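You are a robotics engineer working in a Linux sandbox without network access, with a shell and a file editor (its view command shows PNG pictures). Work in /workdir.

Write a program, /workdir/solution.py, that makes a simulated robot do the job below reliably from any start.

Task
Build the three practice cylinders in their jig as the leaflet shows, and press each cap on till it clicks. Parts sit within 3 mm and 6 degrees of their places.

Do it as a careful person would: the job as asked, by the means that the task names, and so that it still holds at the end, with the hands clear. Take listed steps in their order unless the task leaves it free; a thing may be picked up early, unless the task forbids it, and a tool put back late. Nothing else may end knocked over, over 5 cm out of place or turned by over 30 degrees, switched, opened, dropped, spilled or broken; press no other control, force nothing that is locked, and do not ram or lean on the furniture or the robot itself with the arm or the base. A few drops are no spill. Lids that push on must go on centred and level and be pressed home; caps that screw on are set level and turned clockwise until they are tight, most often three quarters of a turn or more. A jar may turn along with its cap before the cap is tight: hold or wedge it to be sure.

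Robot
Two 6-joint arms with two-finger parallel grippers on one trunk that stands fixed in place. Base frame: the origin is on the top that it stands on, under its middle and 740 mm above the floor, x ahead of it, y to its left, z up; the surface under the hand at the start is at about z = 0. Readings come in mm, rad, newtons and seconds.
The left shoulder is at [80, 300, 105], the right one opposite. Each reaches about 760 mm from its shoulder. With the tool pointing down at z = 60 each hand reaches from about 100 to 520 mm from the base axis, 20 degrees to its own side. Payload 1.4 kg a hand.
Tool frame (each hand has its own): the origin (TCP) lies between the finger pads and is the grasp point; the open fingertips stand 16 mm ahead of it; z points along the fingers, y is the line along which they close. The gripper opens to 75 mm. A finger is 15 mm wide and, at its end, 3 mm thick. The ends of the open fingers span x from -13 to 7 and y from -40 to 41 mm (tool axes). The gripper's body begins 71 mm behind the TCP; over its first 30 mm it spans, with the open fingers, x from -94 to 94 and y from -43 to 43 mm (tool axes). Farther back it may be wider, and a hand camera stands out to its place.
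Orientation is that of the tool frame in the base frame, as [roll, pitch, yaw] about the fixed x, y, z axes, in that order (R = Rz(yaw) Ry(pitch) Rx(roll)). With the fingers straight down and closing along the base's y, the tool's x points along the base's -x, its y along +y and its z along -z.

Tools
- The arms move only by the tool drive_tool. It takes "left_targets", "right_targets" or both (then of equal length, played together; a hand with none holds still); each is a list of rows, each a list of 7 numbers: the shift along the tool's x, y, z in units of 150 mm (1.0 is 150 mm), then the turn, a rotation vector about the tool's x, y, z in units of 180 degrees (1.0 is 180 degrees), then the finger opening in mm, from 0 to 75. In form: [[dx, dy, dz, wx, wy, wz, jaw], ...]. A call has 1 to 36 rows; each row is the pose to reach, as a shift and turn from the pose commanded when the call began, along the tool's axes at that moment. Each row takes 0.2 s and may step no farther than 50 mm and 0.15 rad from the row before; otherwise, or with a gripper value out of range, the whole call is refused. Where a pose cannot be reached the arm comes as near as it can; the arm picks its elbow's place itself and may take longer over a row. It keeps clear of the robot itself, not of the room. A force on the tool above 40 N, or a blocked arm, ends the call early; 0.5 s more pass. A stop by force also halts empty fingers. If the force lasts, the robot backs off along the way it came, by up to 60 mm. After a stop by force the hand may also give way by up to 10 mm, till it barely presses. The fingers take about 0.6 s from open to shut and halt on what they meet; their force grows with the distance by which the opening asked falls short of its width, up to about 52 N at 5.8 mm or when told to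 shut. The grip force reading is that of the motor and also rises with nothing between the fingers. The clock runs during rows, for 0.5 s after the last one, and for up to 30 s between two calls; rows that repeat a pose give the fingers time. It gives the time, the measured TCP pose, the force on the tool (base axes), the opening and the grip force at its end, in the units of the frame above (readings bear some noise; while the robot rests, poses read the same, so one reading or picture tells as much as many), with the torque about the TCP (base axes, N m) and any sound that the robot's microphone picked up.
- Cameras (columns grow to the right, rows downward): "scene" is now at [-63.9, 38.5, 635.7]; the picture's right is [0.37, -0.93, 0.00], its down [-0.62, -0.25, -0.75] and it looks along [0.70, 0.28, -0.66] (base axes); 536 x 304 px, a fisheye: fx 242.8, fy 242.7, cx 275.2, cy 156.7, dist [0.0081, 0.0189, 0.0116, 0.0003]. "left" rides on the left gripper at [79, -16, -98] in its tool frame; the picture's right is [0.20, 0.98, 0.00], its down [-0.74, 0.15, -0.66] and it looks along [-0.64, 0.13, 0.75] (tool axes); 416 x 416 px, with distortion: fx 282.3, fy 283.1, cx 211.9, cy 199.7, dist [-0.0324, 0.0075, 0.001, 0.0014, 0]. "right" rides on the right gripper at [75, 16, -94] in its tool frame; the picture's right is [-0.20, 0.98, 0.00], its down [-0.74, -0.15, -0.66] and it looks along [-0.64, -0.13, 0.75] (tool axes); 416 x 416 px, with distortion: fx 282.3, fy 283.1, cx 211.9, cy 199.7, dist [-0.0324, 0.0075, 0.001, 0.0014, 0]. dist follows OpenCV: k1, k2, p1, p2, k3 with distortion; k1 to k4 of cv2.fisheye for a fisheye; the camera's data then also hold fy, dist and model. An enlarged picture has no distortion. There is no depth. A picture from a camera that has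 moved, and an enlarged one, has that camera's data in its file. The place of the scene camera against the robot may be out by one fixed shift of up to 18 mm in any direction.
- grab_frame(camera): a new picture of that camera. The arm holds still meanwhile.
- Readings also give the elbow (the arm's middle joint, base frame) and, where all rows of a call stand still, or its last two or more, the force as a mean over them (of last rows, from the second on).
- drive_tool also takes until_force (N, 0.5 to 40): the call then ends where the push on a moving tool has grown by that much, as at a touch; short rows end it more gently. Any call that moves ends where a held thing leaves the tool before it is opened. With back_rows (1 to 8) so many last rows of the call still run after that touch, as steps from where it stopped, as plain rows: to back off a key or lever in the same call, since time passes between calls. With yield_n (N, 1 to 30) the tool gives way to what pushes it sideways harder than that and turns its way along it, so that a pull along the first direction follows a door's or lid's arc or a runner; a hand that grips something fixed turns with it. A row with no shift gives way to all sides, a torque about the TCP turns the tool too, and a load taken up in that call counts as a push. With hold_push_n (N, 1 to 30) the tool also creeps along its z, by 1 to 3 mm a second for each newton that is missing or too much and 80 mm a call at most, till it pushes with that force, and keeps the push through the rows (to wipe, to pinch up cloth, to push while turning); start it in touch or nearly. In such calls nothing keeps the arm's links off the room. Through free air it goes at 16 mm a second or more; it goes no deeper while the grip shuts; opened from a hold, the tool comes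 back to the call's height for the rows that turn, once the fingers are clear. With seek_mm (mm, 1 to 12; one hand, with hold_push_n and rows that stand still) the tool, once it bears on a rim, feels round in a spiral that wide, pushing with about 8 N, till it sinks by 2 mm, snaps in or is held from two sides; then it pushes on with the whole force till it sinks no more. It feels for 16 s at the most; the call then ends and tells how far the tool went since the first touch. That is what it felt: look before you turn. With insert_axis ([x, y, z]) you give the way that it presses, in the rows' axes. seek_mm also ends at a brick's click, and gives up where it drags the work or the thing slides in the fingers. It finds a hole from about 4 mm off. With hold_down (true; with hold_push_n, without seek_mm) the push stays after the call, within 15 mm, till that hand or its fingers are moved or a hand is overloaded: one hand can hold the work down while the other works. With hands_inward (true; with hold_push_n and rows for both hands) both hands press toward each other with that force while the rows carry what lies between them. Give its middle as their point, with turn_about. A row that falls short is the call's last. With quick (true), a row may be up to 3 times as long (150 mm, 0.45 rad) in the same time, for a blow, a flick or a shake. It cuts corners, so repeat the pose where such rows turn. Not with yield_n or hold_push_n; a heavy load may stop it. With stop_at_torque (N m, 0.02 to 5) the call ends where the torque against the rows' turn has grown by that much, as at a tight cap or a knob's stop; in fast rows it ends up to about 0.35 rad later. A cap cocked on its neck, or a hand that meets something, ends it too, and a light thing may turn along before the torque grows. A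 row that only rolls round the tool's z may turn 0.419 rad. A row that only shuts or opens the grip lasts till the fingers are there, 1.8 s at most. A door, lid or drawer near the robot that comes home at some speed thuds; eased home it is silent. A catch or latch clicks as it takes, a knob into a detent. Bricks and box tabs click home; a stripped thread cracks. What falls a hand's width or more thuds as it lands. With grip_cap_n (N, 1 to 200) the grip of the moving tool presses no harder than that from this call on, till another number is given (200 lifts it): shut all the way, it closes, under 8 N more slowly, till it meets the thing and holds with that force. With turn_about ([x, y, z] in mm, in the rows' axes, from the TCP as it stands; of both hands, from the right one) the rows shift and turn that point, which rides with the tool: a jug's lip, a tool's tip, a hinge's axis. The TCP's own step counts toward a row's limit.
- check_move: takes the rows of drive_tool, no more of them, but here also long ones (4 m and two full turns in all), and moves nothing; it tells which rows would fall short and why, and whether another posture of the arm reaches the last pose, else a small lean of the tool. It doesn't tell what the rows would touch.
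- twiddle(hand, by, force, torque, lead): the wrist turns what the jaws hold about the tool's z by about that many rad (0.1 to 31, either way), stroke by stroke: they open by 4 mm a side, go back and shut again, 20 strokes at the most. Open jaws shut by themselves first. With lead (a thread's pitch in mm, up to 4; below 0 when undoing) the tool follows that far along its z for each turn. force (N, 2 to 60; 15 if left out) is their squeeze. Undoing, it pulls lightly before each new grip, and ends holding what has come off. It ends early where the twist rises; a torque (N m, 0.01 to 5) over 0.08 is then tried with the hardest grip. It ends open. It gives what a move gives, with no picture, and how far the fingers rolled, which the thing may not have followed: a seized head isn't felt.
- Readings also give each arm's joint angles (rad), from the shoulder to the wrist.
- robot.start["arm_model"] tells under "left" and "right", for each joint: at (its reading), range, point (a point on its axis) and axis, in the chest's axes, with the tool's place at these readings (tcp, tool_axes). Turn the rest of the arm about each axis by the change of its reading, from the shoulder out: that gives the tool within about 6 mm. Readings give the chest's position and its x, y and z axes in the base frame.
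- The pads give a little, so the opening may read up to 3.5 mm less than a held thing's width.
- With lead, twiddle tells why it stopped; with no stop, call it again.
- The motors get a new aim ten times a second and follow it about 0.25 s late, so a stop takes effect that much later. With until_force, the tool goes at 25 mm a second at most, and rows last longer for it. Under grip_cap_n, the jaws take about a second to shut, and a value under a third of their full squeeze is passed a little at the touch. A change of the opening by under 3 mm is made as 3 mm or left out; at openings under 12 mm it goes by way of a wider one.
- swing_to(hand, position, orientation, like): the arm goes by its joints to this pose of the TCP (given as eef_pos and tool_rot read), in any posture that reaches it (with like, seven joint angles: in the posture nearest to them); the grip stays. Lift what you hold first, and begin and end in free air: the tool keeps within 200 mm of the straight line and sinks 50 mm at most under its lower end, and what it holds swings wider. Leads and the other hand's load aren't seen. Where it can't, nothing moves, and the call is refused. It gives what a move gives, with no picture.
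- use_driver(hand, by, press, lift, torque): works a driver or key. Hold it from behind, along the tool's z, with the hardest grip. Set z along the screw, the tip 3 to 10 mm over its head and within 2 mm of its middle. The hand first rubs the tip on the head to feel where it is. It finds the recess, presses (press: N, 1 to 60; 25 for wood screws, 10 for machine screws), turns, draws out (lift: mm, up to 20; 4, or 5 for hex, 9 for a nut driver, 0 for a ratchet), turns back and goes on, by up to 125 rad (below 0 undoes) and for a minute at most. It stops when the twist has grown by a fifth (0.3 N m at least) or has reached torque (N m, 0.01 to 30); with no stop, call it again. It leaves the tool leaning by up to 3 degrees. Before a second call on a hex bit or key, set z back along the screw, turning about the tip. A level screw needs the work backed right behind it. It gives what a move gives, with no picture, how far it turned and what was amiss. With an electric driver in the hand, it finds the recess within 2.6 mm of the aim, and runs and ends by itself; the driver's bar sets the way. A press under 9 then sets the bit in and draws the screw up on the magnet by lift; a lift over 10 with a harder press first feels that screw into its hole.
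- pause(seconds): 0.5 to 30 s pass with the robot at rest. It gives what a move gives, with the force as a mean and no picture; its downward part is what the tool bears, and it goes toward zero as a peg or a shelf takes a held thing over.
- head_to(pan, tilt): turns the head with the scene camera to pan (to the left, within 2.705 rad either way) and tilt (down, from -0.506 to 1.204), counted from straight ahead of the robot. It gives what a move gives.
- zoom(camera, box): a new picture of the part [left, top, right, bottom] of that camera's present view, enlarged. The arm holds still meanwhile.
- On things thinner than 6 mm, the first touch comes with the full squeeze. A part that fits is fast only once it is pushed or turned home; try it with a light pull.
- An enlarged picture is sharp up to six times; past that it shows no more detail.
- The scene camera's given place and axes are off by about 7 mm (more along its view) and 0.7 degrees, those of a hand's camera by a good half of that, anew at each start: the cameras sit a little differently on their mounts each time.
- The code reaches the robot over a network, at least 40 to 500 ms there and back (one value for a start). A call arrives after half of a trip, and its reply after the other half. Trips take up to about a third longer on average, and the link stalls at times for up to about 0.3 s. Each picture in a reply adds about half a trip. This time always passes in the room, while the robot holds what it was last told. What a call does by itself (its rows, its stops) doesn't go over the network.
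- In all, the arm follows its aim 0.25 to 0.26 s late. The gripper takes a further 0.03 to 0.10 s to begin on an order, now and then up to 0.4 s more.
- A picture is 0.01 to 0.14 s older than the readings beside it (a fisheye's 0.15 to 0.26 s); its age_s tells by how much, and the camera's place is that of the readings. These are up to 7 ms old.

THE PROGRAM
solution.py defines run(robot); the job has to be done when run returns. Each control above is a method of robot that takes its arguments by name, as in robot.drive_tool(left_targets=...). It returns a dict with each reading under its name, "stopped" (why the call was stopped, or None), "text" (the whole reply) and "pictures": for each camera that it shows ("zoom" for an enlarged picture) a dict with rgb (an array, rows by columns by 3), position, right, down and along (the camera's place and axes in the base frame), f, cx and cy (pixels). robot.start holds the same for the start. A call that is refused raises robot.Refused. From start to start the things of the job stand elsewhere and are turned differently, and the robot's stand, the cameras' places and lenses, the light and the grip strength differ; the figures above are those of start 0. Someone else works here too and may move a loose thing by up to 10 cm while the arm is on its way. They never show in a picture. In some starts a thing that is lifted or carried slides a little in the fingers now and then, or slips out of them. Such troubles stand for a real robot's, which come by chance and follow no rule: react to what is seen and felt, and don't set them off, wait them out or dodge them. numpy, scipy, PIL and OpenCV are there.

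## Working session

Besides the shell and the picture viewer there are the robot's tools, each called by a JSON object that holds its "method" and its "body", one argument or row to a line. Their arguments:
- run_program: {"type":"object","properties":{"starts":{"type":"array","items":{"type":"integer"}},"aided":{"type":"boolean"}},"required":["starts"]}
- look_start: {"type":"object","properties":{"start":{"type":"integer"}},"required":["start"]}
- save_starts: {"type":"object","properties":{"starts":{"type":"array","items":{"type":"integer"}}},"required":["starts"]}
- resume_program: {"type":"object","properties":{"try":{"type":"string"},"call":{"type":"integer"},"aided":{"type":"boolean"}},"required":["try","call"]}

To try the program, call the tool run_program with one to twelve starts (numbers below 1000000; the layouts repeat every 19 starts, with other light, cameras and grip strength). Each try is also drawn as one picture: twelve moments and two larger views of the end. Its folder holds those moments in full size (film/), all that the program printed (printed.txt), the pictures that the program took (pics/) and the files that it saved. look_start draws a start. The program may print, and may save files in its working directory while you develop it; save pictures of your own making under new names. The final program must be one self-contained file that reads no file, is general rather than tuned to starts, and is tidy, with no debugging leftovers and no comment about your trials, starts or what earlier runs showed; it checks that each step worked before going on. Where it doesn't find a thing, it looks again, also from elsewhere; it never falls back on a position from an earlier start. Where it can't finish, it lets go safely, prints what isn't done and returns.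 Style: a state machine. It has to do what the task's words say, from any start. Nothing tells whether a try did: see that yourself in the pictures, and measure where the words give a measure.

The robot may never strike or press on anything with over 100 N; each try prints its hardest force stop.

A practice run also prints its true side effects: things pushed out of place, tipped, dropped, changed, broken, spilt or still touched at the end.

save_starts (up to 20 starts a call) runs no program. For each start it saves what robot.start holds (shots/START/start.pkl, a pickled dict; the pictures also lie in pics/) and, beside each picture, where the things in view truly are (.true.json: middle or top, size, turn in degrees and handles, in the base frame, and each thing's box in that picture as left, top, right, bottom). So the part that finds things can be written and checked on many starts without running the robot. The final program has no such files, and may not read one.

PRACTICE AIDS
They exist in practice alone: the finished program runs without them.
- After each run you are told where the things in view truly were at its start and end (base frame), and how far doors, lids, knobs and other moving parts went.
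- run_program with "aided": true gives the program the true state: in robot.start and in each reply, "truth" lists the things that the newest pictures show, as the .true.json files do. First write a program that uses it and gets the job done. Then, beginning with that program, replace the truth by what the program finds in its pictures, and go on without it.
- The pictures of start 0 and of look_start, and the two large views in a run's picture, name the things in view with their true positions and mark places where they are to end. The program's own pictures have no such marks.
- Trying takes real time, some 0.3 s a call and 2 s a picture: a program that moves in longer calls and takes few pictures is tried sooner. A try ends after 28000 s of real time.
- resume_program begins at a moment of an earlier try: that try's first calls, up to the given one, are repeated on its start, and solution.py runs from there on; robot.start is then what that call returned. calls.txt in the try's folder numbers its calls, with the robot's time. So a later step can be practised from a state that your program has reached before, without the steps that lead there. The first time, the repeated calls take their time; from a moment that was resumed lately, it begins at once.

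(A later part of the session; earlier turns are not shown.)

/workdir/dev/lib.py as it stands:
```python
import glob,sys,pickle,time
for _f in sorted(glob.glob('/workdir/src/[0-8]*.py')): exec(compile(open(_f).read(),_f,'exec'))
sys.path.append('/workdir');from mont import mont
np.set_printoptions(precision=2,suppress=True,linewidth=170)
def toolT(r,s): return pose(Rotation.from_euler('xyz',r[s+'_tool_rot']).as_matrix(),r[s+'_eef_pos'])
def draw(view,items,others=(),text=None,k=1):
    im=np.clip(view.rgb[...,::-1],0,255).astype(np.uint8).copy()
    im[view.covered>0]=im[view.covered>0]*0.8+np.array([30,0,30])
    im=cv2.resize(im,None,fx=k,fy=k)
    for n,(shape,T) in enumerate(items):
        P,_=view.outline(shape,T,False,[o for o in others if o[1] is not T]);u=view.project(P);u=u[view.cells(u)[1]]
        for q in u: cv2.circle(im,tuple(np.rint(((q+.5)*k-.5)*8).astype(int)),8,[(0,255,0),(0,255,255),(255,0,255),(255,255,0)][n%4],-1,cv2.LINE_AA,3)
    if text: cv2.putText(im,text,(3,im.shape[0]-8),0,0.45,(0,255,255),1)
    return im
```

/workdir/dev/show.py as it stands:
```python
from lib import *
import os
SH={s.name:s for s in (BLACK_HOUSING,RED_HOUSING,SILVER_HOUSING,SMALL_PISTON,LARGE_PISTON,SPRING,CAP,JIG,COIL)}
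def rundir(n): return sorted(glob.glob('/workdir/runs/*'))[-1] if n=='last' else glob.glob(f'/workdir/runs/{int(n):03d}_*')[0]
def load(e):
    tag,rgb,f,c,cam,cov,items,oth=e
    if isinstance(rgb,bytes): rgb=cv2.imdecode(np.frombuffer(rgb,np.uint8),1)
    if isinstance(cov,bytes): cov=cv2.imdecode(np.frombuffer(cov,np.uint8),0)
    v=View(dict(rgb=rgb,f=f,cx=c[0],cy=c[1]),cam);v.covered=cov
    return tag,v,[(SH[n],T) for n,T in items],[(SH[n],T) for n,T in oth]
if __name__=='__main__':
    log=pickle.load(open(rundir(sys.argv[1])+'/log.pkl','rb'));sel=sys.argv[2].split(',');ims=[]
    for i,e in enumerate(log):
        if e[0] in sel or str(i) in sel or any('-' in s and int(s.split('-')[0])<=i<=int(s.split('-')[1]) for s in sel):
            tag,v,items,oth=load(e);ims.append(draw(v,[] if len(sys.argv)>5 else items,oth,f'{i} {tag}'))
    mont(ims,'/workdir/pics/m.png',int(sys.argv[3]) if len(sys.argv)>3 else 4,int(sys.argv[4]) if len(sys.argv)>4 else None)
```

View /workdir/runs/012_start41/film.png

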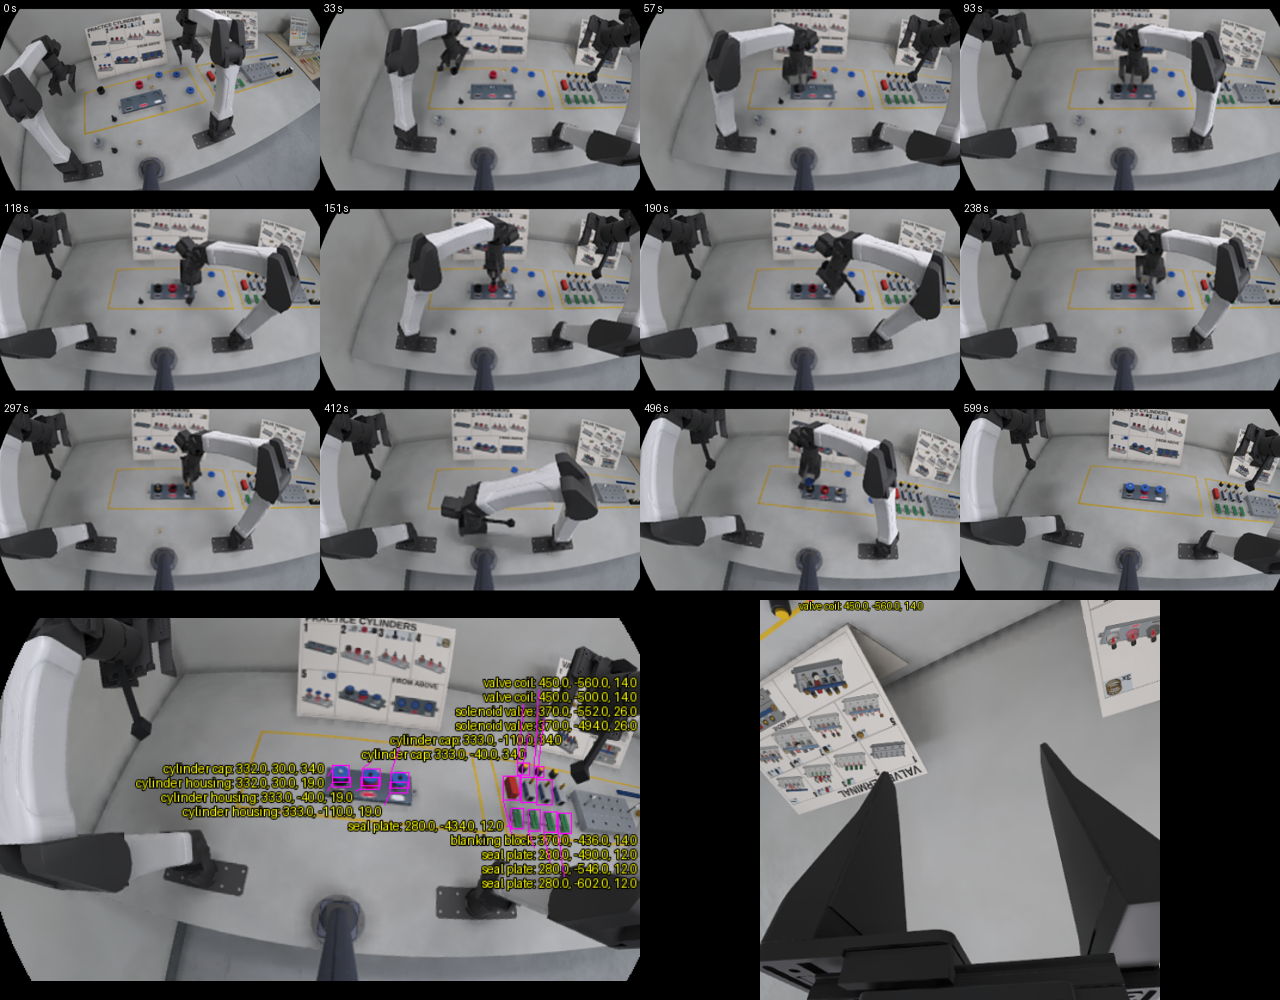

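```bash
cd /workdir; cp solution.py backup_012.py; wc runs/012_start41/notes.txt; head -150 runs/012_start41/notes.txt | cut -c1-220
```

```text
  698 10115 50640 runs/012_start41/notes.txt
[0] PREPARE
[0] SURVEY
[5]    mv park/move 12 err [-0.2  0.5 -1.4] F [-0.1 -0.1  0.3] w 75.00  
[8]    mv park/move 12 err [-0.8  0.1 -1.8] F [ 0.7  1.8 -2.5] w 75.00  
[8]  parts survey #7 [('cap', 425, -257, 0.86), ('cap', 452, -164, 0.85), ('cap', 302, -285, 0.83), ('spring', 115, 19, 0.74), ('red housing', 410, -45, 0.74), ('large piston', 254, 109, 0.74), ('large piston', 107, 131,
[8] CHOOSE
[8] ===== black housing of the black cylinder [442.5 162.5] left [ 10.  -19.8  -0.1] cost 3.76 spot None
[8] APPROACH
[28]    mv approach/move 13 err [ 2.3 -0.1  1.1] F [-4.8  1.9 -1.8] w 75.00  
[28]  parts approach #8 [('black housing', 455, 162, 0.59), ('small piston', 554, 181, 0.34)]
[31]    mv approach/move 1 err [-1.9  0.8  0.1] F [-3.1  1.  -0.7] w 58.00  
[31] GRASP
[31]  locate grasp #9 black housing sup 0.91 cl 0.76 204 d [-0.2 -0.3  1.3] tilt [0.5 1. ] black
[33]    mv grasp/move 2 err [-0.1  0.  -1.4] F [ 4.1 -0.8  0.1] w 58.00  
[33]  locate grasp #10 black housing sup 0.92 cl 0.71 205 d [ 0.1 -0.3  0.8] tilt [0.1 0.5] black
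[36]    mv grasp/lower 5 err [0.3 0.2 1.4] F [ 3.3 -1.7 -0.3] w 58.00  
[37]    mv grasp/grip 1 err [ 0.3 -1.  -0.4] F [3.5 0.4 0.6] w 39.00  
[37] CARRY
[39]    mv carry/move 4 err [-0.2 -0.4 -1.4] F [-2.   1.  -3.4] w 39.00  
[41]    mv carry/move 8 err [-1.   1.2  1.2] F [ 5.7 -4.6  1.2] w 39.00  
[41]  locate measure_held #11 black housing sup 0.92 cl 0.77 146 d [-0.2  0.5  0.5] tilt [0.5 0.3] None
[41] ALIGN
[41]   fit #12 jig sup 0.96 255 d [1.4 0.6 0.8]
[41]   fit #12 black housing sup 0.71 134 d [ 0.2 -0.1 -0.4]
[41]   foot [-4.4  2.2 63.4] tilt [ 0.8 -0.2] F [ 5.7 -4.6  1.2] steady True off [15.3 -0.5 -0.4]
[45]    mv hover/move 6 err [ 0.3 -0.1  2.3] F [-0.4 -0.4  1.5] w 39.00  
[45]   fit #13 jig sup 0.92 216 d [-0.9 -1.4  0.1]
[45]   fit #13 black housing sup 0.75 134 d [-0.1 -0.  -0.2]
[45]   foot [ 1.1  1.2 32.4] tilt [-0.2 -0.1] F [-0.4 -0.4  1.5] steady True off [14.6 -1.7 -0.5]
[47]    mv hover/move 4 err [ 1.2 -0.3  0.6] F [0.1 1.  1. ] w 39.00  
[47]   fit #14 jig sup 0.92 218 d [-0.5  0.1  0.1]
[47]   fit #14 black housing sup 0.78 134 d [-0.1 -0.1 -0.1]
[47]   foot [ 1.6 -0.3 16.4] tilt [-0.1 -0.1] F [0.1 1.  1. ] steady True off [14.2 -1.7 -0.4]
[49]    mv hover/move 4 err [ 0.3  0.6 -0.3] F [ 0.  -0.1  1.5] w 39.00  
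[49]   fit #15 jig sup 0.91 213 d [ 0.2  0.  -0.1]
[49]   fit #15 black housing sup 0.78 134 d [-0.1 -0.2 -0.1]
[49]   foot [ 0.4  0.7 15.6] tilt [-0.1 -0.1] F [ 0.  -0.1  1.5] steady True off [14.2 -1.7 -0.3]
[49] INSERT
[52]    mv insert/lower 6 err [ 0.5 -0.2  0.8] F [ 2.7 -2.3  7. ] w 39.00  
[52]   fit #16 jig sup 0.92 207 d [ 0.7  0.3 -0.7]
[52]   fit #16 black housing sup 0.63 134 d [-0.  -0.1 -0.2]
[52]   foot [ 0.3 -0.1  6.2] tilt [-0.1  0.3] F [ 2.7 -2.3  7. ] steady True off [14.6 -1.6 -0.7]
[52] RELEASE
[53]    mv release/grip 1 err [ 0.  -0.3 -2. ] F [-0.7  0.9 -0.9] w 47.90  
[55]    mv release/move 4 err [-0.1  0.4 -2.5] F [ 0.7  0.3 -1.6] w 47.90  
[55] CHECK
[56]    mv check/grip 1 err [-0.2 -1.4  1.3] F [-1.3  1.8 -1.3] w 74.90  
[56]   fit #17 jig sup 0.87 245 d [-0.6 -0.6  1.2]
[56]  locate check #18 black housing sup 0.95 cl 0.80 177 d [0.8 0.5 0.3] tilt [-0.2  0.1] black
[56] CHOOSE
[56] ===== red housing of the red cylinder [410.2 -45.5] right [10.  36.  -0.1] cost 3.76 spot None
[56] APPROACH
[62]    mv park/move 16 err [0.6 0.3 2.5] F [ 0.  -1.8 -1.3] w 74.90  
[66]    mv approach/move 16 err [0.  2.8 3.3] F [-1.9 -1.  -0.1] w 75.00  
[66]  parts approach #19 [('red housing', 427, -44, 0.57), ('spring', 406, -107, 0.54), ('spring', 471, -100, 0.42), ('cap', 482, -157, 0.35)]
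[69]    mv approach/move 1 err [-1.3 -1.4 -0.1] F [-3.3 -0.9 -0.7] w 58.00  
[69] GRASP
[69]  locate grasp #20 red housing sup 0.95 cl 0.86 213 d [-0.9 -2.4  1.7] tilt [ 0.9 -0.1] red
[71]    mv grasp/move 2 err [ 0.5 -1.   1.5] F [-0.8  0.4  2.1] w 58.00  
[71]  locate grasp #21 red housing sup 0.93 cl 0.81 212 d [-0.5 -0.1 -0. ] tilt [ 0.4 -0.2] red
[74]    mv grasp/lower 5 err [ 0.4  0.4 -0.6] F [-0.8  0.2  0.4] w 58.00  
[75]    mv grasp/grip 1 err [-0.1  0.1 -1.1] F [0.5 0.3 2. ] w 39.00  
[75] CARRY
[77]    mv carry/move 4 err [ 0.1 -0.3 -2.1] F [-6.6 -4.5 -2.5] w 39.00  
[79]    mv carry/move 6 err [1.1 1.2 0.3] F [4.7 3.4 0.9] w 39.00  
[79]  locate measure_held #22 red housing sup 0.95 cl 0.81 137 d [0.5 0.1 1.4] tilt [ 0.2 -0.1] red
[79] ALIGN
[79]   fit #23 jig sup 0.93 286 d [-2.3  1.6  1.6]
[79]   fit #23 red housing sup 0.77 128 d [-0.1 -0.2 -0.2]
[79]   foot [ 3.7  0.3 62.2] tilt [-0.8  0. ] F [4.7 3.4 0.9] steady True off [14.8 -0.5  1.1]
[82]    mv hover/move 6 err [-1.5 -1.5  2.5] F [0.2 0.2 1. ] w 39.00  
[82]   fit #24 jig sup 0.94 299 d [-0.  -1.4 -1. ]
[82]   fit #24 red housing sup 0.77 128 d [-0.3 -0.1 -0.1]
[82]   foot [-1.3 -0.2 33.6] tilt [-0.4  0.6] F [0.2 0.2 1. ] steady True off [14.8 -2.1  0.1]
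[84]    mv hover/move 4 err [0.3 0.3 1. ] F [-0.9  0.4  0.6] w 39.00  
[84]   fit #25 jig sup 0.94 277 d [0.4 0.5 0.2]
[84]   fit #25 red housing sup 0.83 127 d [-0.3 -0.1 -0.1]
[84]   foot [ 0.  -0.3 16.8] tilt [0.  0.3] F [-0.9  0.4  0.6] steady True off [15.1 -1.6  0.3]
[84] INSERT
[87]    mv insert/lower 6 err [ 0.8 -0.1  0.8] F [-0.3  0.2  3.9] w 39.00  
[87]   fit #26 jig sup 0.90 264 d [-0.4  0.1 -0.5]
[87]   fit #26 red housing sup 0.66 128 d [ 0.1 -0.1 -0.3]
[87]   foot [ 1.2 -0.4  6.3] tilt [0.  0.3] F [-0.3  0.2  3.9] steady True off [14.7 -1.5 -0.2]
[87] RELEASE
[89]    mv release/grip 1 err [-0.4  0.1 -0.6] F [3.3 2.7 5.3] w 47.90  
[91]    mv release/move 4 err [-0.2 -0.3 -2.8] F [-1.3 -0.7 -2.7] w 47.90  
[91] CHECK
[92]    mv check/grip 1 err [0.1 0.3 0.3] F [-1.5 -0.6 -1.8] w 74.90  
[92]   fit #27 jig sup 0.88 327 d [-0.5  0.5  0.7]
[92]  locate check #28 red housing sup 0.97 cl 0.87 188 d [ 1.1 -0.3  0.6] tilt [-0.2 -0. ] red
[92] CHOOSE
[92] ===== silver housing of the silver cylinder [157.5 197.9] right [25.  48.9 -0.1] cost 8.10 spot None
[92] APPROACH
[99]    mv approach/move 12 err [-0.8  0.4  0.8] F [-2.2 -8.9 -3.5] w 74.90  
[99]  parts approach #29 [('silver housing', 166, 200, 0.34)]
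[101]    mv approach/move 1 err [0.5 0.6 1.4] F [-0.3 -5.2 -0.2] w 58.00  
[101] GRASP
[101]  locate grasp #30 silver housing sup 0.93 cl 0.77 206 d [-1.4 -1.3  5. ] tilt [-1.6 -0.4] silver
[103]    mv grasp/move 2 err [-0.1 -1.9 -1.9] F [2.9 6.8 0.5] w 58.00  
[103]  locate grasp #31 silver housing sup 0.94 cl 0.83 185 d [-3.3  1.6  1.7] tilt [-0.5 -0. ] silver
[104]    mv grasp/move 1 err [0.  0.8 0.1] F [1.  5.3 1. ] w 58.00  
[104]  locate grasp #32 silver housing sup 0.87 cl 0.75 187 d [ 0.3 -0.5 -0.7] tilt [-0.2  0.1] silver
[107]    mv grasp/lower 5 err [-0.2 -0.1  1.4] F [-1.5 -5.9 -1.6] w 58.00  
[109]    mv grasp/grip 1 err [ 0.4 -0.1  0.2] F [0.1 3.4 2. ] w 38.40  
[109] CARRY
[110]    mv carry/move 4 err [-0.4  0.3  0.1] F [-0.9 -7.  -3.3] w 38.40  
[114]    mv carry/move 17 err [-2.3  0.9 -0.7] F [2.7 3.  0. ] w 38.40  
[114]  locate measure_held #33 silver housing sup 0.89 cl 0.76 123 d [ 0.1  0.1 -1.1] tilt [ 0.5 -0.1] silver
[114] ALIGN
[114]   fit #34 jig sup 0.90 119 d [ 2.1  0.2 -5. ]
[114]   fit #34 silver housing sup 0.84 116 d [ 0.  -0.2 -0.2]
[114]   foot [-3.   4.  69.7] tilt [-0.8 -1.4] F [2.7 3.  0. ] steady True off [17.9 -1.6 -1.3]
[118]    mv hover/move 6 err [-0.  -2.   0.1] F [-0.4 -0.1  0.6] w 38.40  
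[118]   fit #35 jig sup 0.86 161 d [-1.3 -0.2  0.6]
[118]   fit #35 silver housing sup 0.83 116 d [-0.2 -0.2 -0.1]
[118]   foot [ 1.6 -1.7 29.8] tilt [0.7 0.2] F [-0.4 -0.1  0.6] steady True off [15.9 -2.1 -1.1]
[120]    mv hover/move 4 err [ 0.5  0.3 -0. ] F [-0.2  1.1  1.2] w 38.40  
[120]   fit #36 jig sup 0.91 170 d [ 0.2  0.2 -0.1]
[120]   fit #36 silver housing sup 0.80 116 d [-0.3 -0.1 -0.1]
[120]   foot [ 0.4 -0.  16. ] tilt [0.5 0.2] F [-0.2  1.1  1.2] steady True off [15.8 -1.9 -1.1]
[120] INSERT
[123]    mv insert/lower 6 err [-0.2  0.1  1.2] F [0.2 0.8 1.4] w 38.40  
[123]   fit #37 jig sup 0.91 159 d [-0.1  0.6  0.2]
[123]   fit #37 silver housing sup 0.57 116 d [-0.  -0.1 -0.2]
[123]   foot [ 0.1 -0.5  6. ] tilt [0.7 0. ] F [0.2 0.8 1.4] steady True off [15.6 -1.3 -0.9]
[123] RELEASE
[125]    mv release/grip 1 err [-0.6 -0.4 -1.4] F [1.3 1.2 0.2] w 48.30  
[126]    mv release/move 4 err [ 1.6  0.2 -1.1] F [ 0.4 -1.2 -0.9] w 48.30  
[126] CHECK
[128]    mv check/grip 1 err [0.5 0.3 1.1] F [ 0.3  0.  -0.6] w 75.00  
[128]   fit #38 jig sup 0.78 161 d [-1.4 -0.4 -0.4]
[128]  locate check #39 silver housing sup 0.93 cl 0.77 167 d [ 0.4 -0.2  0.6] tilt [-0.3  0.2] silver
[128] CHOOSE
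[128] ===== large piston of the red cylinder [253.7 109.3] left [ 10.  -44.6  -0.1] cost 0.01 spot None
[128] APPROACH
[134]    mv park/move 13 err [-2.2 -0.1  2.6] F [-1.   0.9 -2.5] w 75.00  
[138]    mv approach/move 17 err [-6.   1.8 -2.4] F [-2.8  2.3 -0.5] w 74.90  
[138]  parts approach #40 [('large piston', 250, 111, 0.68), ('small piston', 236, -111, 0.5), ('spring', 373, -96, 0.49)]
[141]    mv approach/move 1 err [ 0.4 -0.3  1.7] F [-0.7  0.6  1.6] w 27.70  
[141] GRASP
[141]  locate grasp #41 large piston sup 0.76 cl 0.48 100 d [-1.3  1.8  3.7] tilt [0.2 0. ] black
[143]    mv grasp/move 2 err [ 0.7 -0.4 -0.6] F [-0.3  0.7  0.8] w 27.70  
[143]  locate grasp #42 large piston sup 0.96 cl 0.77 100 d [ 1.3 -1.2 -2. ] tilt [ 0.2 -0.1] black
[145]    mv grasp/lower 5 err [-0.7 -0.4  0.2] F [-1.  -0.7  1.3] w 27.70  
[147]    mv grasp/grip 1 err [ 0.5  1.  -0.4] F [-1.4  0.4  2.1] w 8.40  
[147] CARRY
[148]    mv carry/move 4 err [ 0.7 -1.  -1.1] F [-0.9  0.1 -3. ] w 8.60  
[151]    mv carry/move 8 err [-0.3 -1.7  1.5] F [-4.1  6.2 -2.5] w 8.60  
[151]  locate measure_held #43 large piston sup 0.92 cl 0.70 62 d [ 0.2 -0.9  0.3] tilt [0.1 0.7] black
[151] ALIGN
```

```bash
cd /workdir; grep -n "=====\|!!\|locate check" runs/012_start41/notes.txt | cut -c1-200; awk '/===== spring of the red/{c++} c==1' runs/012_start41/notes.txt | grep -v "  fit #.* jig" | head -130 | cut -c1-190
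```

```text
7:[8] ===== black housing of the black cylinder [442.5 162.5] left [ 10.  -19.8  -0.1] cost 3.76 spot None
49:[56]  locate check #18 black housing sup 0.95 cl 0.80 177 d [0.8 0.5 0.3] tilt [-0.2  0.1] black
51:[56] ===== red housing of the red cylinder [410.2 -45.5] right [10.  36.  -0.1] cost 3.76 spot None
90:[92]  locate check #28 red housing sup 0.97 cl 0.87 188 d [ 1.1 -0.3  0.6] tilt [-0.2 -0. ] red
92:[92] ===== silver housing of the silver cylinder [157.5 197.9] right [25.  48.9 -0.1] cost 8.10 spot None
132:[128]  locate check #39 silver housing sup 0.93 cl 0.77 167 d [ 0.4 -0.2  0.6] tilt [-0.3  0.2] silver
134:[128] ===== large piston of the red cylinder [253.7 109.3] left [ 10.  -44.6  -0.1] cost 0.01 spot None
181:[169]  locate check #51 large piston sup 0.94 cl 0.62 54 d [-0.2 -0.2  1.2] tilt [-0.2 -0. ] red
183:[169] ===== small piston of the black cylinder [ 241.8 -120.2] right [10.  44.7 14.9] cost 0.15 spot None
222:[206]  locate check #61 small piston sup 0.94 cl 0.85 50 d [-0.5 -0.4  2.3] tilt [-0.8  0. ] black
224:[206] ===== large piston of the silver cylinder [107.  131.1] right [15.  98.8 -0.1] cost 0.21 spot None
258:[237]  locate check #70 large piston sup 0.96 cl 0.69 46 d [ 0.8 -0.5  1.1] tilt [-0.5  0.1] black
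260:[237] ===== spring of the black cylinder [ 381.5 -104.7] right [10.  31.3 -0.1] cost 0.01 spot None
302:[270]  locate check #81 spring sup 0.92 cl 0.77 48 d [ 1.9 -0.7  0.4] tilt [0.6 0.1] brass
304:[270] ===== spring of the silver cylinder [ 447.3 -105.9] right [15.  26.6 -0.1] cost 0.18 spot None
350:[307]  locate check #93 spring sup 0.88 cl 0.59 73 d [ 0.5 -1.3 -0.5] tilt [-1.2  0.1] brass
352:[307] ===== spring of the red cylinder [114.9  19.4] right [ 5.  95.2 -0.1] cost 1.85 spot None
497:[401] !! insert Trouble('the spring does not go in')
510:[421] ===== spring of the red cylinder [111.1   5.9] right [10.  95.5 -0.1] cost 2.64 spot None
556:[474]  locate check #150 spring sup 0.98 cl 0.74 41 d [ 1.8 -0.5 -0.2] tilt [-1.3  0.4] red
558:[474] ===== cap of the black cylinder [ 425.6 -256.9] right [10.   6.7 -0.1] cost 0.01 spot None
604:[520]  locate check #160 cap sup 0.97 cl 0.59 80 d [0.7 0.3 0.1] tilt [-0.   0.2] blue
606:[520] ===== cap of the red cylinder [ 452.5 -164.4] right [10.  19.1 -0.1] cost 0.01 spot None
654:[560]  locate check #171 cap sup 0.97 cl 0.66 73 d [ 1.  -0.2  0.2] tilt [ 0.  -0.2] blue
656:[560] ===== cap of the silver cylinder [ 301.6 -285.2] right [10.   3.5 -0.1] cost 0.01 spot None
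695:[594]  locate check #180 cap sup 0.99 cl 0.54 74 d [ 1.4 -0.1  0.3] tilt [0.1 0.1] blue
[307] ===== spring of the red cylinder [114.9  19.4] right [ 5.  95.2 -0.1] cost 1.85 spot None
[307] APPROACH
[314]    mv approach/move 18 err [0.1 0.6 1.7] F [0.5 0.3 0.1] w 75.00  
[314]  parts approach #94 [('spring', 117, 30, 0.43)]
[317]    mv approach/move 1 err [-0.5 -0.9  0.9] F [-0.4 -3.8 -1.5] w 34.40  
[317] GRASP
[317]  locate grasp #95 spring sup 1.00 cl 0.83 82 d [-0.7 -3.2  6.1] tilt [ 0.8 -4.1] brass
[320]    mv grasp/move 3 err [ 0.6  0.7 -1.1] F [0.4 4.2 0. ] w 34.40  
[320]  locate grasp #96 spring sup 1.00 cl 0.74 206 d [ 0.5  1.4 -0.3] tilt [ 0.4 -0.2] brass
[322]    mv grasp/lower 4 err [-0.4 -0.2  1.8] F [-0.9 -0.8  1.8] w 34.40  
[324]    mv grasp/grip 1 err [ 0.5  0.2 -1.1] F [-1.8 -2.2  0.9] w 14.60  
[324] CARRY
[326]    mv carry/move 4 err [ 0.7  0.9 -2.4] F [-0.2 -0.3 -1.7] w 14.60  
[330]    mv carry/move 16 err [-0.5 -0.2  2.1] F [-1.3 -2.   0. ] w 14.60  
[330]  locate measure_held #97 spring sup 0.87 cl 0.68 173 d [ 4.5  0.1 -5.2] tilt [ 2.9 -2.1] brass
[330] ALIGN
[330]   fit #98 spring sup 0.65 23 d [0.1 0.  0.1]
[330]   foot [ 7.6  6.6 64.3] tilt [ 1.6 -3.7] F [-1.3 -2.   0. ] steady True off [14.9 -1.4  0.2]
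[333]    mv hover/move 5 err [-3.5 -0.2 -1.4] F [3.2 2.7 0.7] w 14.60  
[333]   fit #99 spring sup 0.86 22 d [-0.3 -0.1 -0.2]
[333]   foot [-3.7  0.6 49. ] tilt [0.3 0.2] F [3.2 2.7 0.7] steady True off [14.9 -2.3  0.8]
[335]    mv hover/move 4 err [0.6 0.9 1.5] F [0.4 1.  1.4] w 14.60  
[335]   fit #100 spring sup 0.91 22 d [-0.2 -0.1 -0.2]
[335]   foot [ 0.3  1.2 52.9] tilt [-0.2 -0.2] F [0.4 1.  1.4] steady True off [15.4 -2.5  0.4]
[338]    mv hover/move 4 err [ 1.8 -0.  -0.4] F [-0.1  0.5  1.2] w 14.60  
[338]   fit #101 spring sup 0.91 22 d [-0.2 -0.1 -0.2]
[338]   foot [ 1.6 -0.1 50.7] tilt [-0.1  0. ] F [-0.1  0.5  1.2] steady True off [15.6 -2.4  0.3]
[340]    mv hover/move 4 err [-0.5  0.3 -0.4] F [2.2 1.3 1.4] w 14.60  
[340]   fit #102 spring sup 0.82 22 d [-0.3 -0.1 -0.2]
[340]   foot [ 0.1 -0.3 50.1] tilt [0.1 0.2] F [2.2 1.3 1.4] steady True off [14.9 -1.9  0.8]
[340] INSERT
[343]    mv insert/lower 11 err [ 0.2 -0.6 12.6] F [-1.3 -1.6  0.5] w 14.60 stopped in row 8 (right hand): the force on the tool changed by as much as was asked; the commanded pose now lies 
[343]   fit #103 spring sup 0.86 22 d [-0.3 -0.1 -0.2]
[343]   foot [ 0.3 -0.4 42. ] tilt [-0.1 -0.1] F [-1.3 -1.6  0.5] steady True off [14.9 -2.2  0.5]
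[345]    mv insert/lower 7 err [-0.  -0.2 12.9] F [-2.3 -1.4  1.3] w 14.60 stopped in row 5 (right hand): the force on the tool changed by as much as was asked; the commanded pose now lies o
[345]   fit #104 spring sup 0.86 22 d [-0.3 -0.1 -0.3]
[345]   foot [ 0.3 -0.5 42. ] tilt [-0.1 -0. ] F [-2.3 -1.4  1.3] steady True off [14.7 -2.1  0.3]
[347]    mv insert/lower 7 err [ 0.4  0.1 13. ] F [-1.9 -2.4  1.3] w 14.60 stopped in row 4 (right hand): the force on the tool changed by as much as was asked; the commanded pose now lies o
[347]   fit #105 spring sup 0.86 22 d [-0.3 -0.1 -0.2]
[347]   foot [ 0.5 -0.5 42. ] tilt [-0.  0.] F [-1.9 -2.4  1.3] steady True off [14.7 -1.9  0.3]
[349]    mv insert/lower 7 err [ 0.5  0.1 13.3] F [-1.9 -0.2  0.5] w 14.60 stopped in row 3 (right hand): the force on the tool changed by as much as was asked; the commanded pose now lies o
[349]   fit #106 spring sup 0.86 22 d [-0.3 -0.1 -0.3]
[349]   foot [ 0.7 -0.4 42. ] tilt [-0.   0.1] F [-1.9 -0.2  0.5] steady True off [14.7 -1.7  0.6]
[351]    mv insert/move 3 err [ 0.3  0.2 -2.1] F [-1.4 -0.3 -2.8] w 14.60  
[351]  locate measure_held #107 spring sup 0.87 cl 0.69 172 d [-0.   0.   0.1] tilt [0.  0.4] brass
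[351] ALIGN
[351]   fit #108 spring sup 0.73 22 d [ 0.   0.  -0.1]
[351]   foot [ 1.  -0.3 64.1] tilt [0.  0.5] F [-1.4 -0.3 -2.8] steady True off [14.5 -1.8  0.5]
[355]    mv hover/move 4 err [-0.4 -0.7  1.5] F [1.2 1.2 1.2] w 14.60  
[355]   fit #109 spring sup 0.86 22 d [-0.3 -0.1 -0.2]
[355]   foot [-1.5 -0.2 52.3] tilt [0.2 0.6] F [1.2 1.2 1.2] steady True off [15.5 -2.5  0.7]
[357]    mv hover/move 4 err [ 0.8 -0.8 -0.9] F [1.  2.3 1.3] w 14.60  
[357]   fit #110 spring sup 0.91 22 d [-0.3 -0.1 -0.3]
[357]   foot [ 1.2 -0.9 50.2] tilt [-0.2  0. ] F [1.  2.3 1.3] steady True off [15.2 -2.4  0.6]
[359]    mv hover/move 4 err [ 0.  -0.1  1.1] F [0.5 0.9 1.3] w 14.60  
[359]   fit #111 spring sup 0.91 22 d [-0.3 -0.1 -0.2]
[359]   foot [ 0.  -0.2 52.1] tilt [-0.1  0.1] F [0.5 0.9 1.3] steady True off [15.3 -2.3  0.6]
[359] INSERT
[362]    mv insert/lower 12 err [ 0.  -0.  12.8] F [-3.2 -2.5  0.4] w 14.60 stopped in row 9 (right hand): the force on the tool changed by as much as was asked; the commanded pose now lies 
[362]   fit #112 spring sup 0.86 22 d [-0.3 -0.1 -0.3]
[362]   foot [ 0.3 -0.2 42.2] tilt [-0.2 -0.1] F [-3.2 -2.5  0.4] steady True off [15.  -2.2  0.3]
[364]    mv insert/lower 7 err [ 0.   0.2 13.1] F [-1.4 -1.3  1.7] w 14.60 stopped in row 3 (right hand): the force on the tool changed by as much as was asked; the commanded pose now lies o
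[364]   fit #113 spring sup 0.82 22 d [-0.3 -0.1 -0.3]
[364]   foot [ 0.5 -0.  42. ] tilt [-0.3 -0.2] F [-1.4 -1.3  1.7] steady True off [14.8 -2.   0.3]
[366]    mv insert/lower 7 err [-0.1 -0.3 13. ] F [-3.8 -2.5  0. ] w 14.60 stopped in row 3 (right hand): the force on the tool changed by as much as was asked; the commanded pose now lies o
[366]   fit #114 spring sup 0.91 22 d [-0.3 -0.2 -0.3]
[366]   foot [ 0.1 -0.4 42.2] tilt [-0.3 -0.2] F [-3.8 -2.5  0. ] steady True off [14.8 -1.9  0.2]
[368]    mv insert/lower 7 err [ 0.1 -0.2 13.1] F [2.2 2.3 3.7] w 14.60 stopped in row 3 (right hand): the force on the tool changed by as much as was asked; the commanded pose now lies on t
[368]   fit #115 spring sup 0.91 22 d [-0.3 -0.1 -0.3]
[368]   foot [ 0.3 -0.2 41.9] tilt [-0.3 -0.2] F [2.2 2.3 3.7] steady True off [14.8 -2.1  0.3]
[370]    mv insert/move 3 err [-0.4  0.9 -2.6] F [ 0.2 -0.9 -1.4] w 14.60  
[370]  locate measure_held #116 spring sup 0.89 cl 0.70 187 d [ 1.7 -0.3 -0.7] tilt [-0.6  0.4] brass
[370] ALIGN
[370]   fit #117 spring sup 0.65 23 d [-0. -0.  0.]
[370]   foot [ 2.  -0.3 62.2] tilt [-0.8  0.4] F [ 0.2 -0.9 -1.4] steady True off [14.1 -1.6  0.8]
[374]    mv hover/move 4 err [ 0.9 -0.7  3.1] F [0.4 1.1 0. ] w 14.60  
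[374]   fit #118 spring sup 0.78 23 d [ 0.1 -0.   0.1]
[374]   foot [ 0.2  0.  54.5] tilt [-0.3  0.1] F [0.4 1.1 0. ] steady True off [15.  -2.4  0.4]
[374] INSERT
[377]    mv insert/lower 13 err [-0.4 -0.4 12.5] F [-0.3 -0.9  1.9] w 14.60 stopped in row 11 (right hand): the force on the tool changed by as much as was asked; the commanded pose now lies
[377]   fit #119 spring sup 0.83 23 d [ 0.1 -0.   0.1]
[377]   foot [-0.1 -0.4 41.3] tilt [-0.5 -0.4] F [-0.3 -0.9  1.9] steady True off [14.8 -2.2  0.6]
[380]    mv insert/lower 7 err [-0.2  0.7 12.2] F [-1.9 -1.2  1. ] w 14.60 stopped in row 5 (right hand): the force on the tool changed by as much as was asked; the commanded pose now lies o
[380]   fit #120 spring sup 0.74 23 d [ 0.1 -0.   0.1]
[380]   foot [-0.1 -0.3 41.4] tilt [-0.2 -0.1] F [-1.9 -1.2  1. ] steady True off [14.5 -1.5  0.4]
[382]    mv insert/lower 7 err [-0.2 -0.4 12.8] F [-2.9 -2.3  0. ] w 14.60 stopped in row 3 (right hand): the force on the tool changed by as much as was asked; the commanded pose now lies o
[382]   fit #121 spring sup 0.78 23 d [ 0.1 -0.   0.1]
[382]   foot [-0.3 -0.4 41.7] tilt [-0.2 -0.1] F [-2.9 -2.3  0. ] steady True off [14.5 -1.6  0.5]
[384]    mv insert/lower 7 err [-0.2 -0.  12.6] F [-4.  -2.7 -1. ] w 14.60 stopped in row 4 (right hand): the force on the tool changed by as much as was asked; the commanded pose now lies o
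[384]   fit #122 spring sup 0.78 23 d [0.1 0.  0.1]
[384]   foot [-0.4 -0.3 41.7] tilt [-0.1 -0.1] F [-4.  -2.7 -1. ] steady True off [14.5 -1.5  0.5]
[386]    mv insert/move 3 err [ 0.4 -0.4 -2.7] F [-0.3 -0.2 -1.6] w 14.60  
[386]  locate measure_held #123 spring sup 0.89 cl 0.70 186 d [-0.  -0.   0.1] tilt [-0.   0.2] brass
[386] ALIGN
[386]   fit #124 spring sup 0.70 23 d [ 0.  -0.1  0.1]
[386]   foot [-0.3 -0.2 63.1] tilt [-0.   0.3] F [-0.3 -0.2 -1.6] steady True off [14.8 -2.1  0.7]
[390]    mv hover/move 4 err [-0.4 -1.1  1.9] F [2.7 1.7 1.6] w 14.60  
[390]   fit #125 spring sup 0.73 22 d [ 0.1 -0.   0.1]
[390]   foot [-0.8 -0.9 53.1] tilt [0.  0.3] F [2.7 1.7 1.6] steady True off [15.2 -2.6  0.6]
[392]    mv hover/move 4 err [ 0.5 -0.2 -0.1] F [-2.  -2.4 -0.5] w 14.60  
[392]   fit #126 spring sup 0.77 22 d [ 0.1 -0.   0.1]
[392]   foot [ 0.3 -0.3 51. ] tilt [-0.1  0.3] F [-2.  -2.4 -0.5] steady True off [15.5 -2.6  0.5]
[392] INSERT
[395]    mv insert/lower 11 err [-0.8  1.3 12.7] F [-2.8 -2.5  0.1] w 14.60 stopped in row 8 (right hand): the force on the tool changed by as much as was asked; the commanded pose now lies 
[395]   fit #127 spring sup 0.82 22 d [ 0. -0.  0.]
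[395]   foot [ 0.3 -0.2 41.7] tilt [-0.   0.1] F [-2.8 -2.5  0.1] steady True off [14.5 -1.2  0.5]
[397]    mv insert/lower 7 err [ 0.8 -0.2 12.5] F [-5.6 -3.9 -1.6] w 14.60 stopped in row 3 (right hand): the force on the tool changed by as much as was asked; the commanded pose now lies o
[397]   fit #128 spring sup 0.77 22 d [ 0. -0.  0.]
[397]   foot [ 0.8  0.2 41.7] tilt [-0.1  0.1] F [-5.6 -3.9 -1.6] steady True off [14.7 -1.7  0.3]
[399]    mv insert/lower 7 err [ 0.6  0.  12.5] F [-4.  -3.7 -1.2] w 14.60 stopped in row 3 (right hand): the force on the tool changed by as much as was asked; the commanded pose now lies o
[399]   fit #129 spring sup 0.77 22 d [ 0. -0.  0.]
[399]   foot [ 0.8  0.3 41.6] tilt [-0.1  0.1] F [-4.  -3.7 -1.2] steady True off [14.8 -1.9  0.2]
[401]    mv insert/lower 7 err [-0.3  0.2 12.8] F [-3.7 -2.6 -1.1] w 14.60 stopped in row 4 (right hand): the force on the tool changed by as much as was asked; the commanded pose now lies o
[401]   fit #130 spring sup 0.77 22 d [ 0. -0.  0.]
[401]   foot [ 0.4 -0.1 41.7] tilt [-0.1  0.1] F [-3.7 -2.6 -1.1] steady True off [14.5 -1.5  0.3]
[401] !! insert Trouble('the spring does not go in')
[401] RECOVER
[403]    mv recover/move 3 err [ 1.1 -0.3 -2.1] F [-0.4  0.1 -2.2] w 14.60  
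[407]    mv recover/move 16 err [0.2 0.2 1.9] F [-0.6 -2.6 -1.5] w 14.60  
[407] SET_DOWN
[408]    mv set_down/move 4 err [-1.3 -1.2  1. ] F [ 0.8 -1.5 -0.1] w 14.60  
[412]    mv set_down/lower 13 err [ 0.1 -0.1  5.6] F [0.5 1.5 0.8] w 14.60 stopped in row 13 (right hand): the force on the tool changed by as much as was asked; the commanded pose now lies 
[414]    mv set_down/grip 1 err [0.3 0.7 0. ] F [ 0.  -2.2  0.5] w 33.60  
[415]    mv set_down/move 4 err [ 0.6  0.5 -2.8] F [ 1.4 -0.3 -2.4] w 33.60  
[415] SURVEY
[421]    mv park/move 26 err [-0.6 -1.1  4.7] F [ 0.4  1.  -3.1] w 33.60  
[421]  parts survey #138 [('cap', 426, -257, 0.85), ('cap', 452, -164, 0.84), ('cap', 302, -285, 0.82), ('spring', 111, 6, 0.81), ('spring', 449, -513, 0.35), ('small piston', 603, 99, 0.31)
[421] CHOOSE
```

```bash
cd /workdir/dev; sed -i "s#def rundir(n):.*#def rundir(n): return sorted(glob.glob('/workdir/runs/*'))[-1] if n=='last' else sorted(glob.glob(f'/workdir/runs/*_start{n}'))[-1]#" show.py; python3 show.py 41 95,96,97,107,103,127 3 416; grep -m2 "stopped in row" ../runs/012_start41/notes.txt
```

```text
[343]    mv insert/lower 11 err [ 0.2 -0.6 12.6] F [-1.3 -1.6  0.5] w 14.60 stopped in row 8 (right hand): the force on the tool changed by as much as was asked; the commanded pose now lies on the row's line, as far along as the tool got ["stopped in row 8 (right hand): the force on the tool changed by as much as was asked; the commanded pose now lies on the row's line, as far along as the tool got"]
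[345]    mv insert/lower 7 err [-0.  -0.2 12.9] F [-2.3 -1.4  1.3] w 14.60 stopped in row 5 (right hand): the force on the tool changed by as much as was asked; the commanded pose now lies on the row's line, as far along as the tool got ["stopped in row 5 (right hand): the force on the tool changed by as much as was asked; the commanded pose now lies on the row's line, as far along as the tool got"]
```

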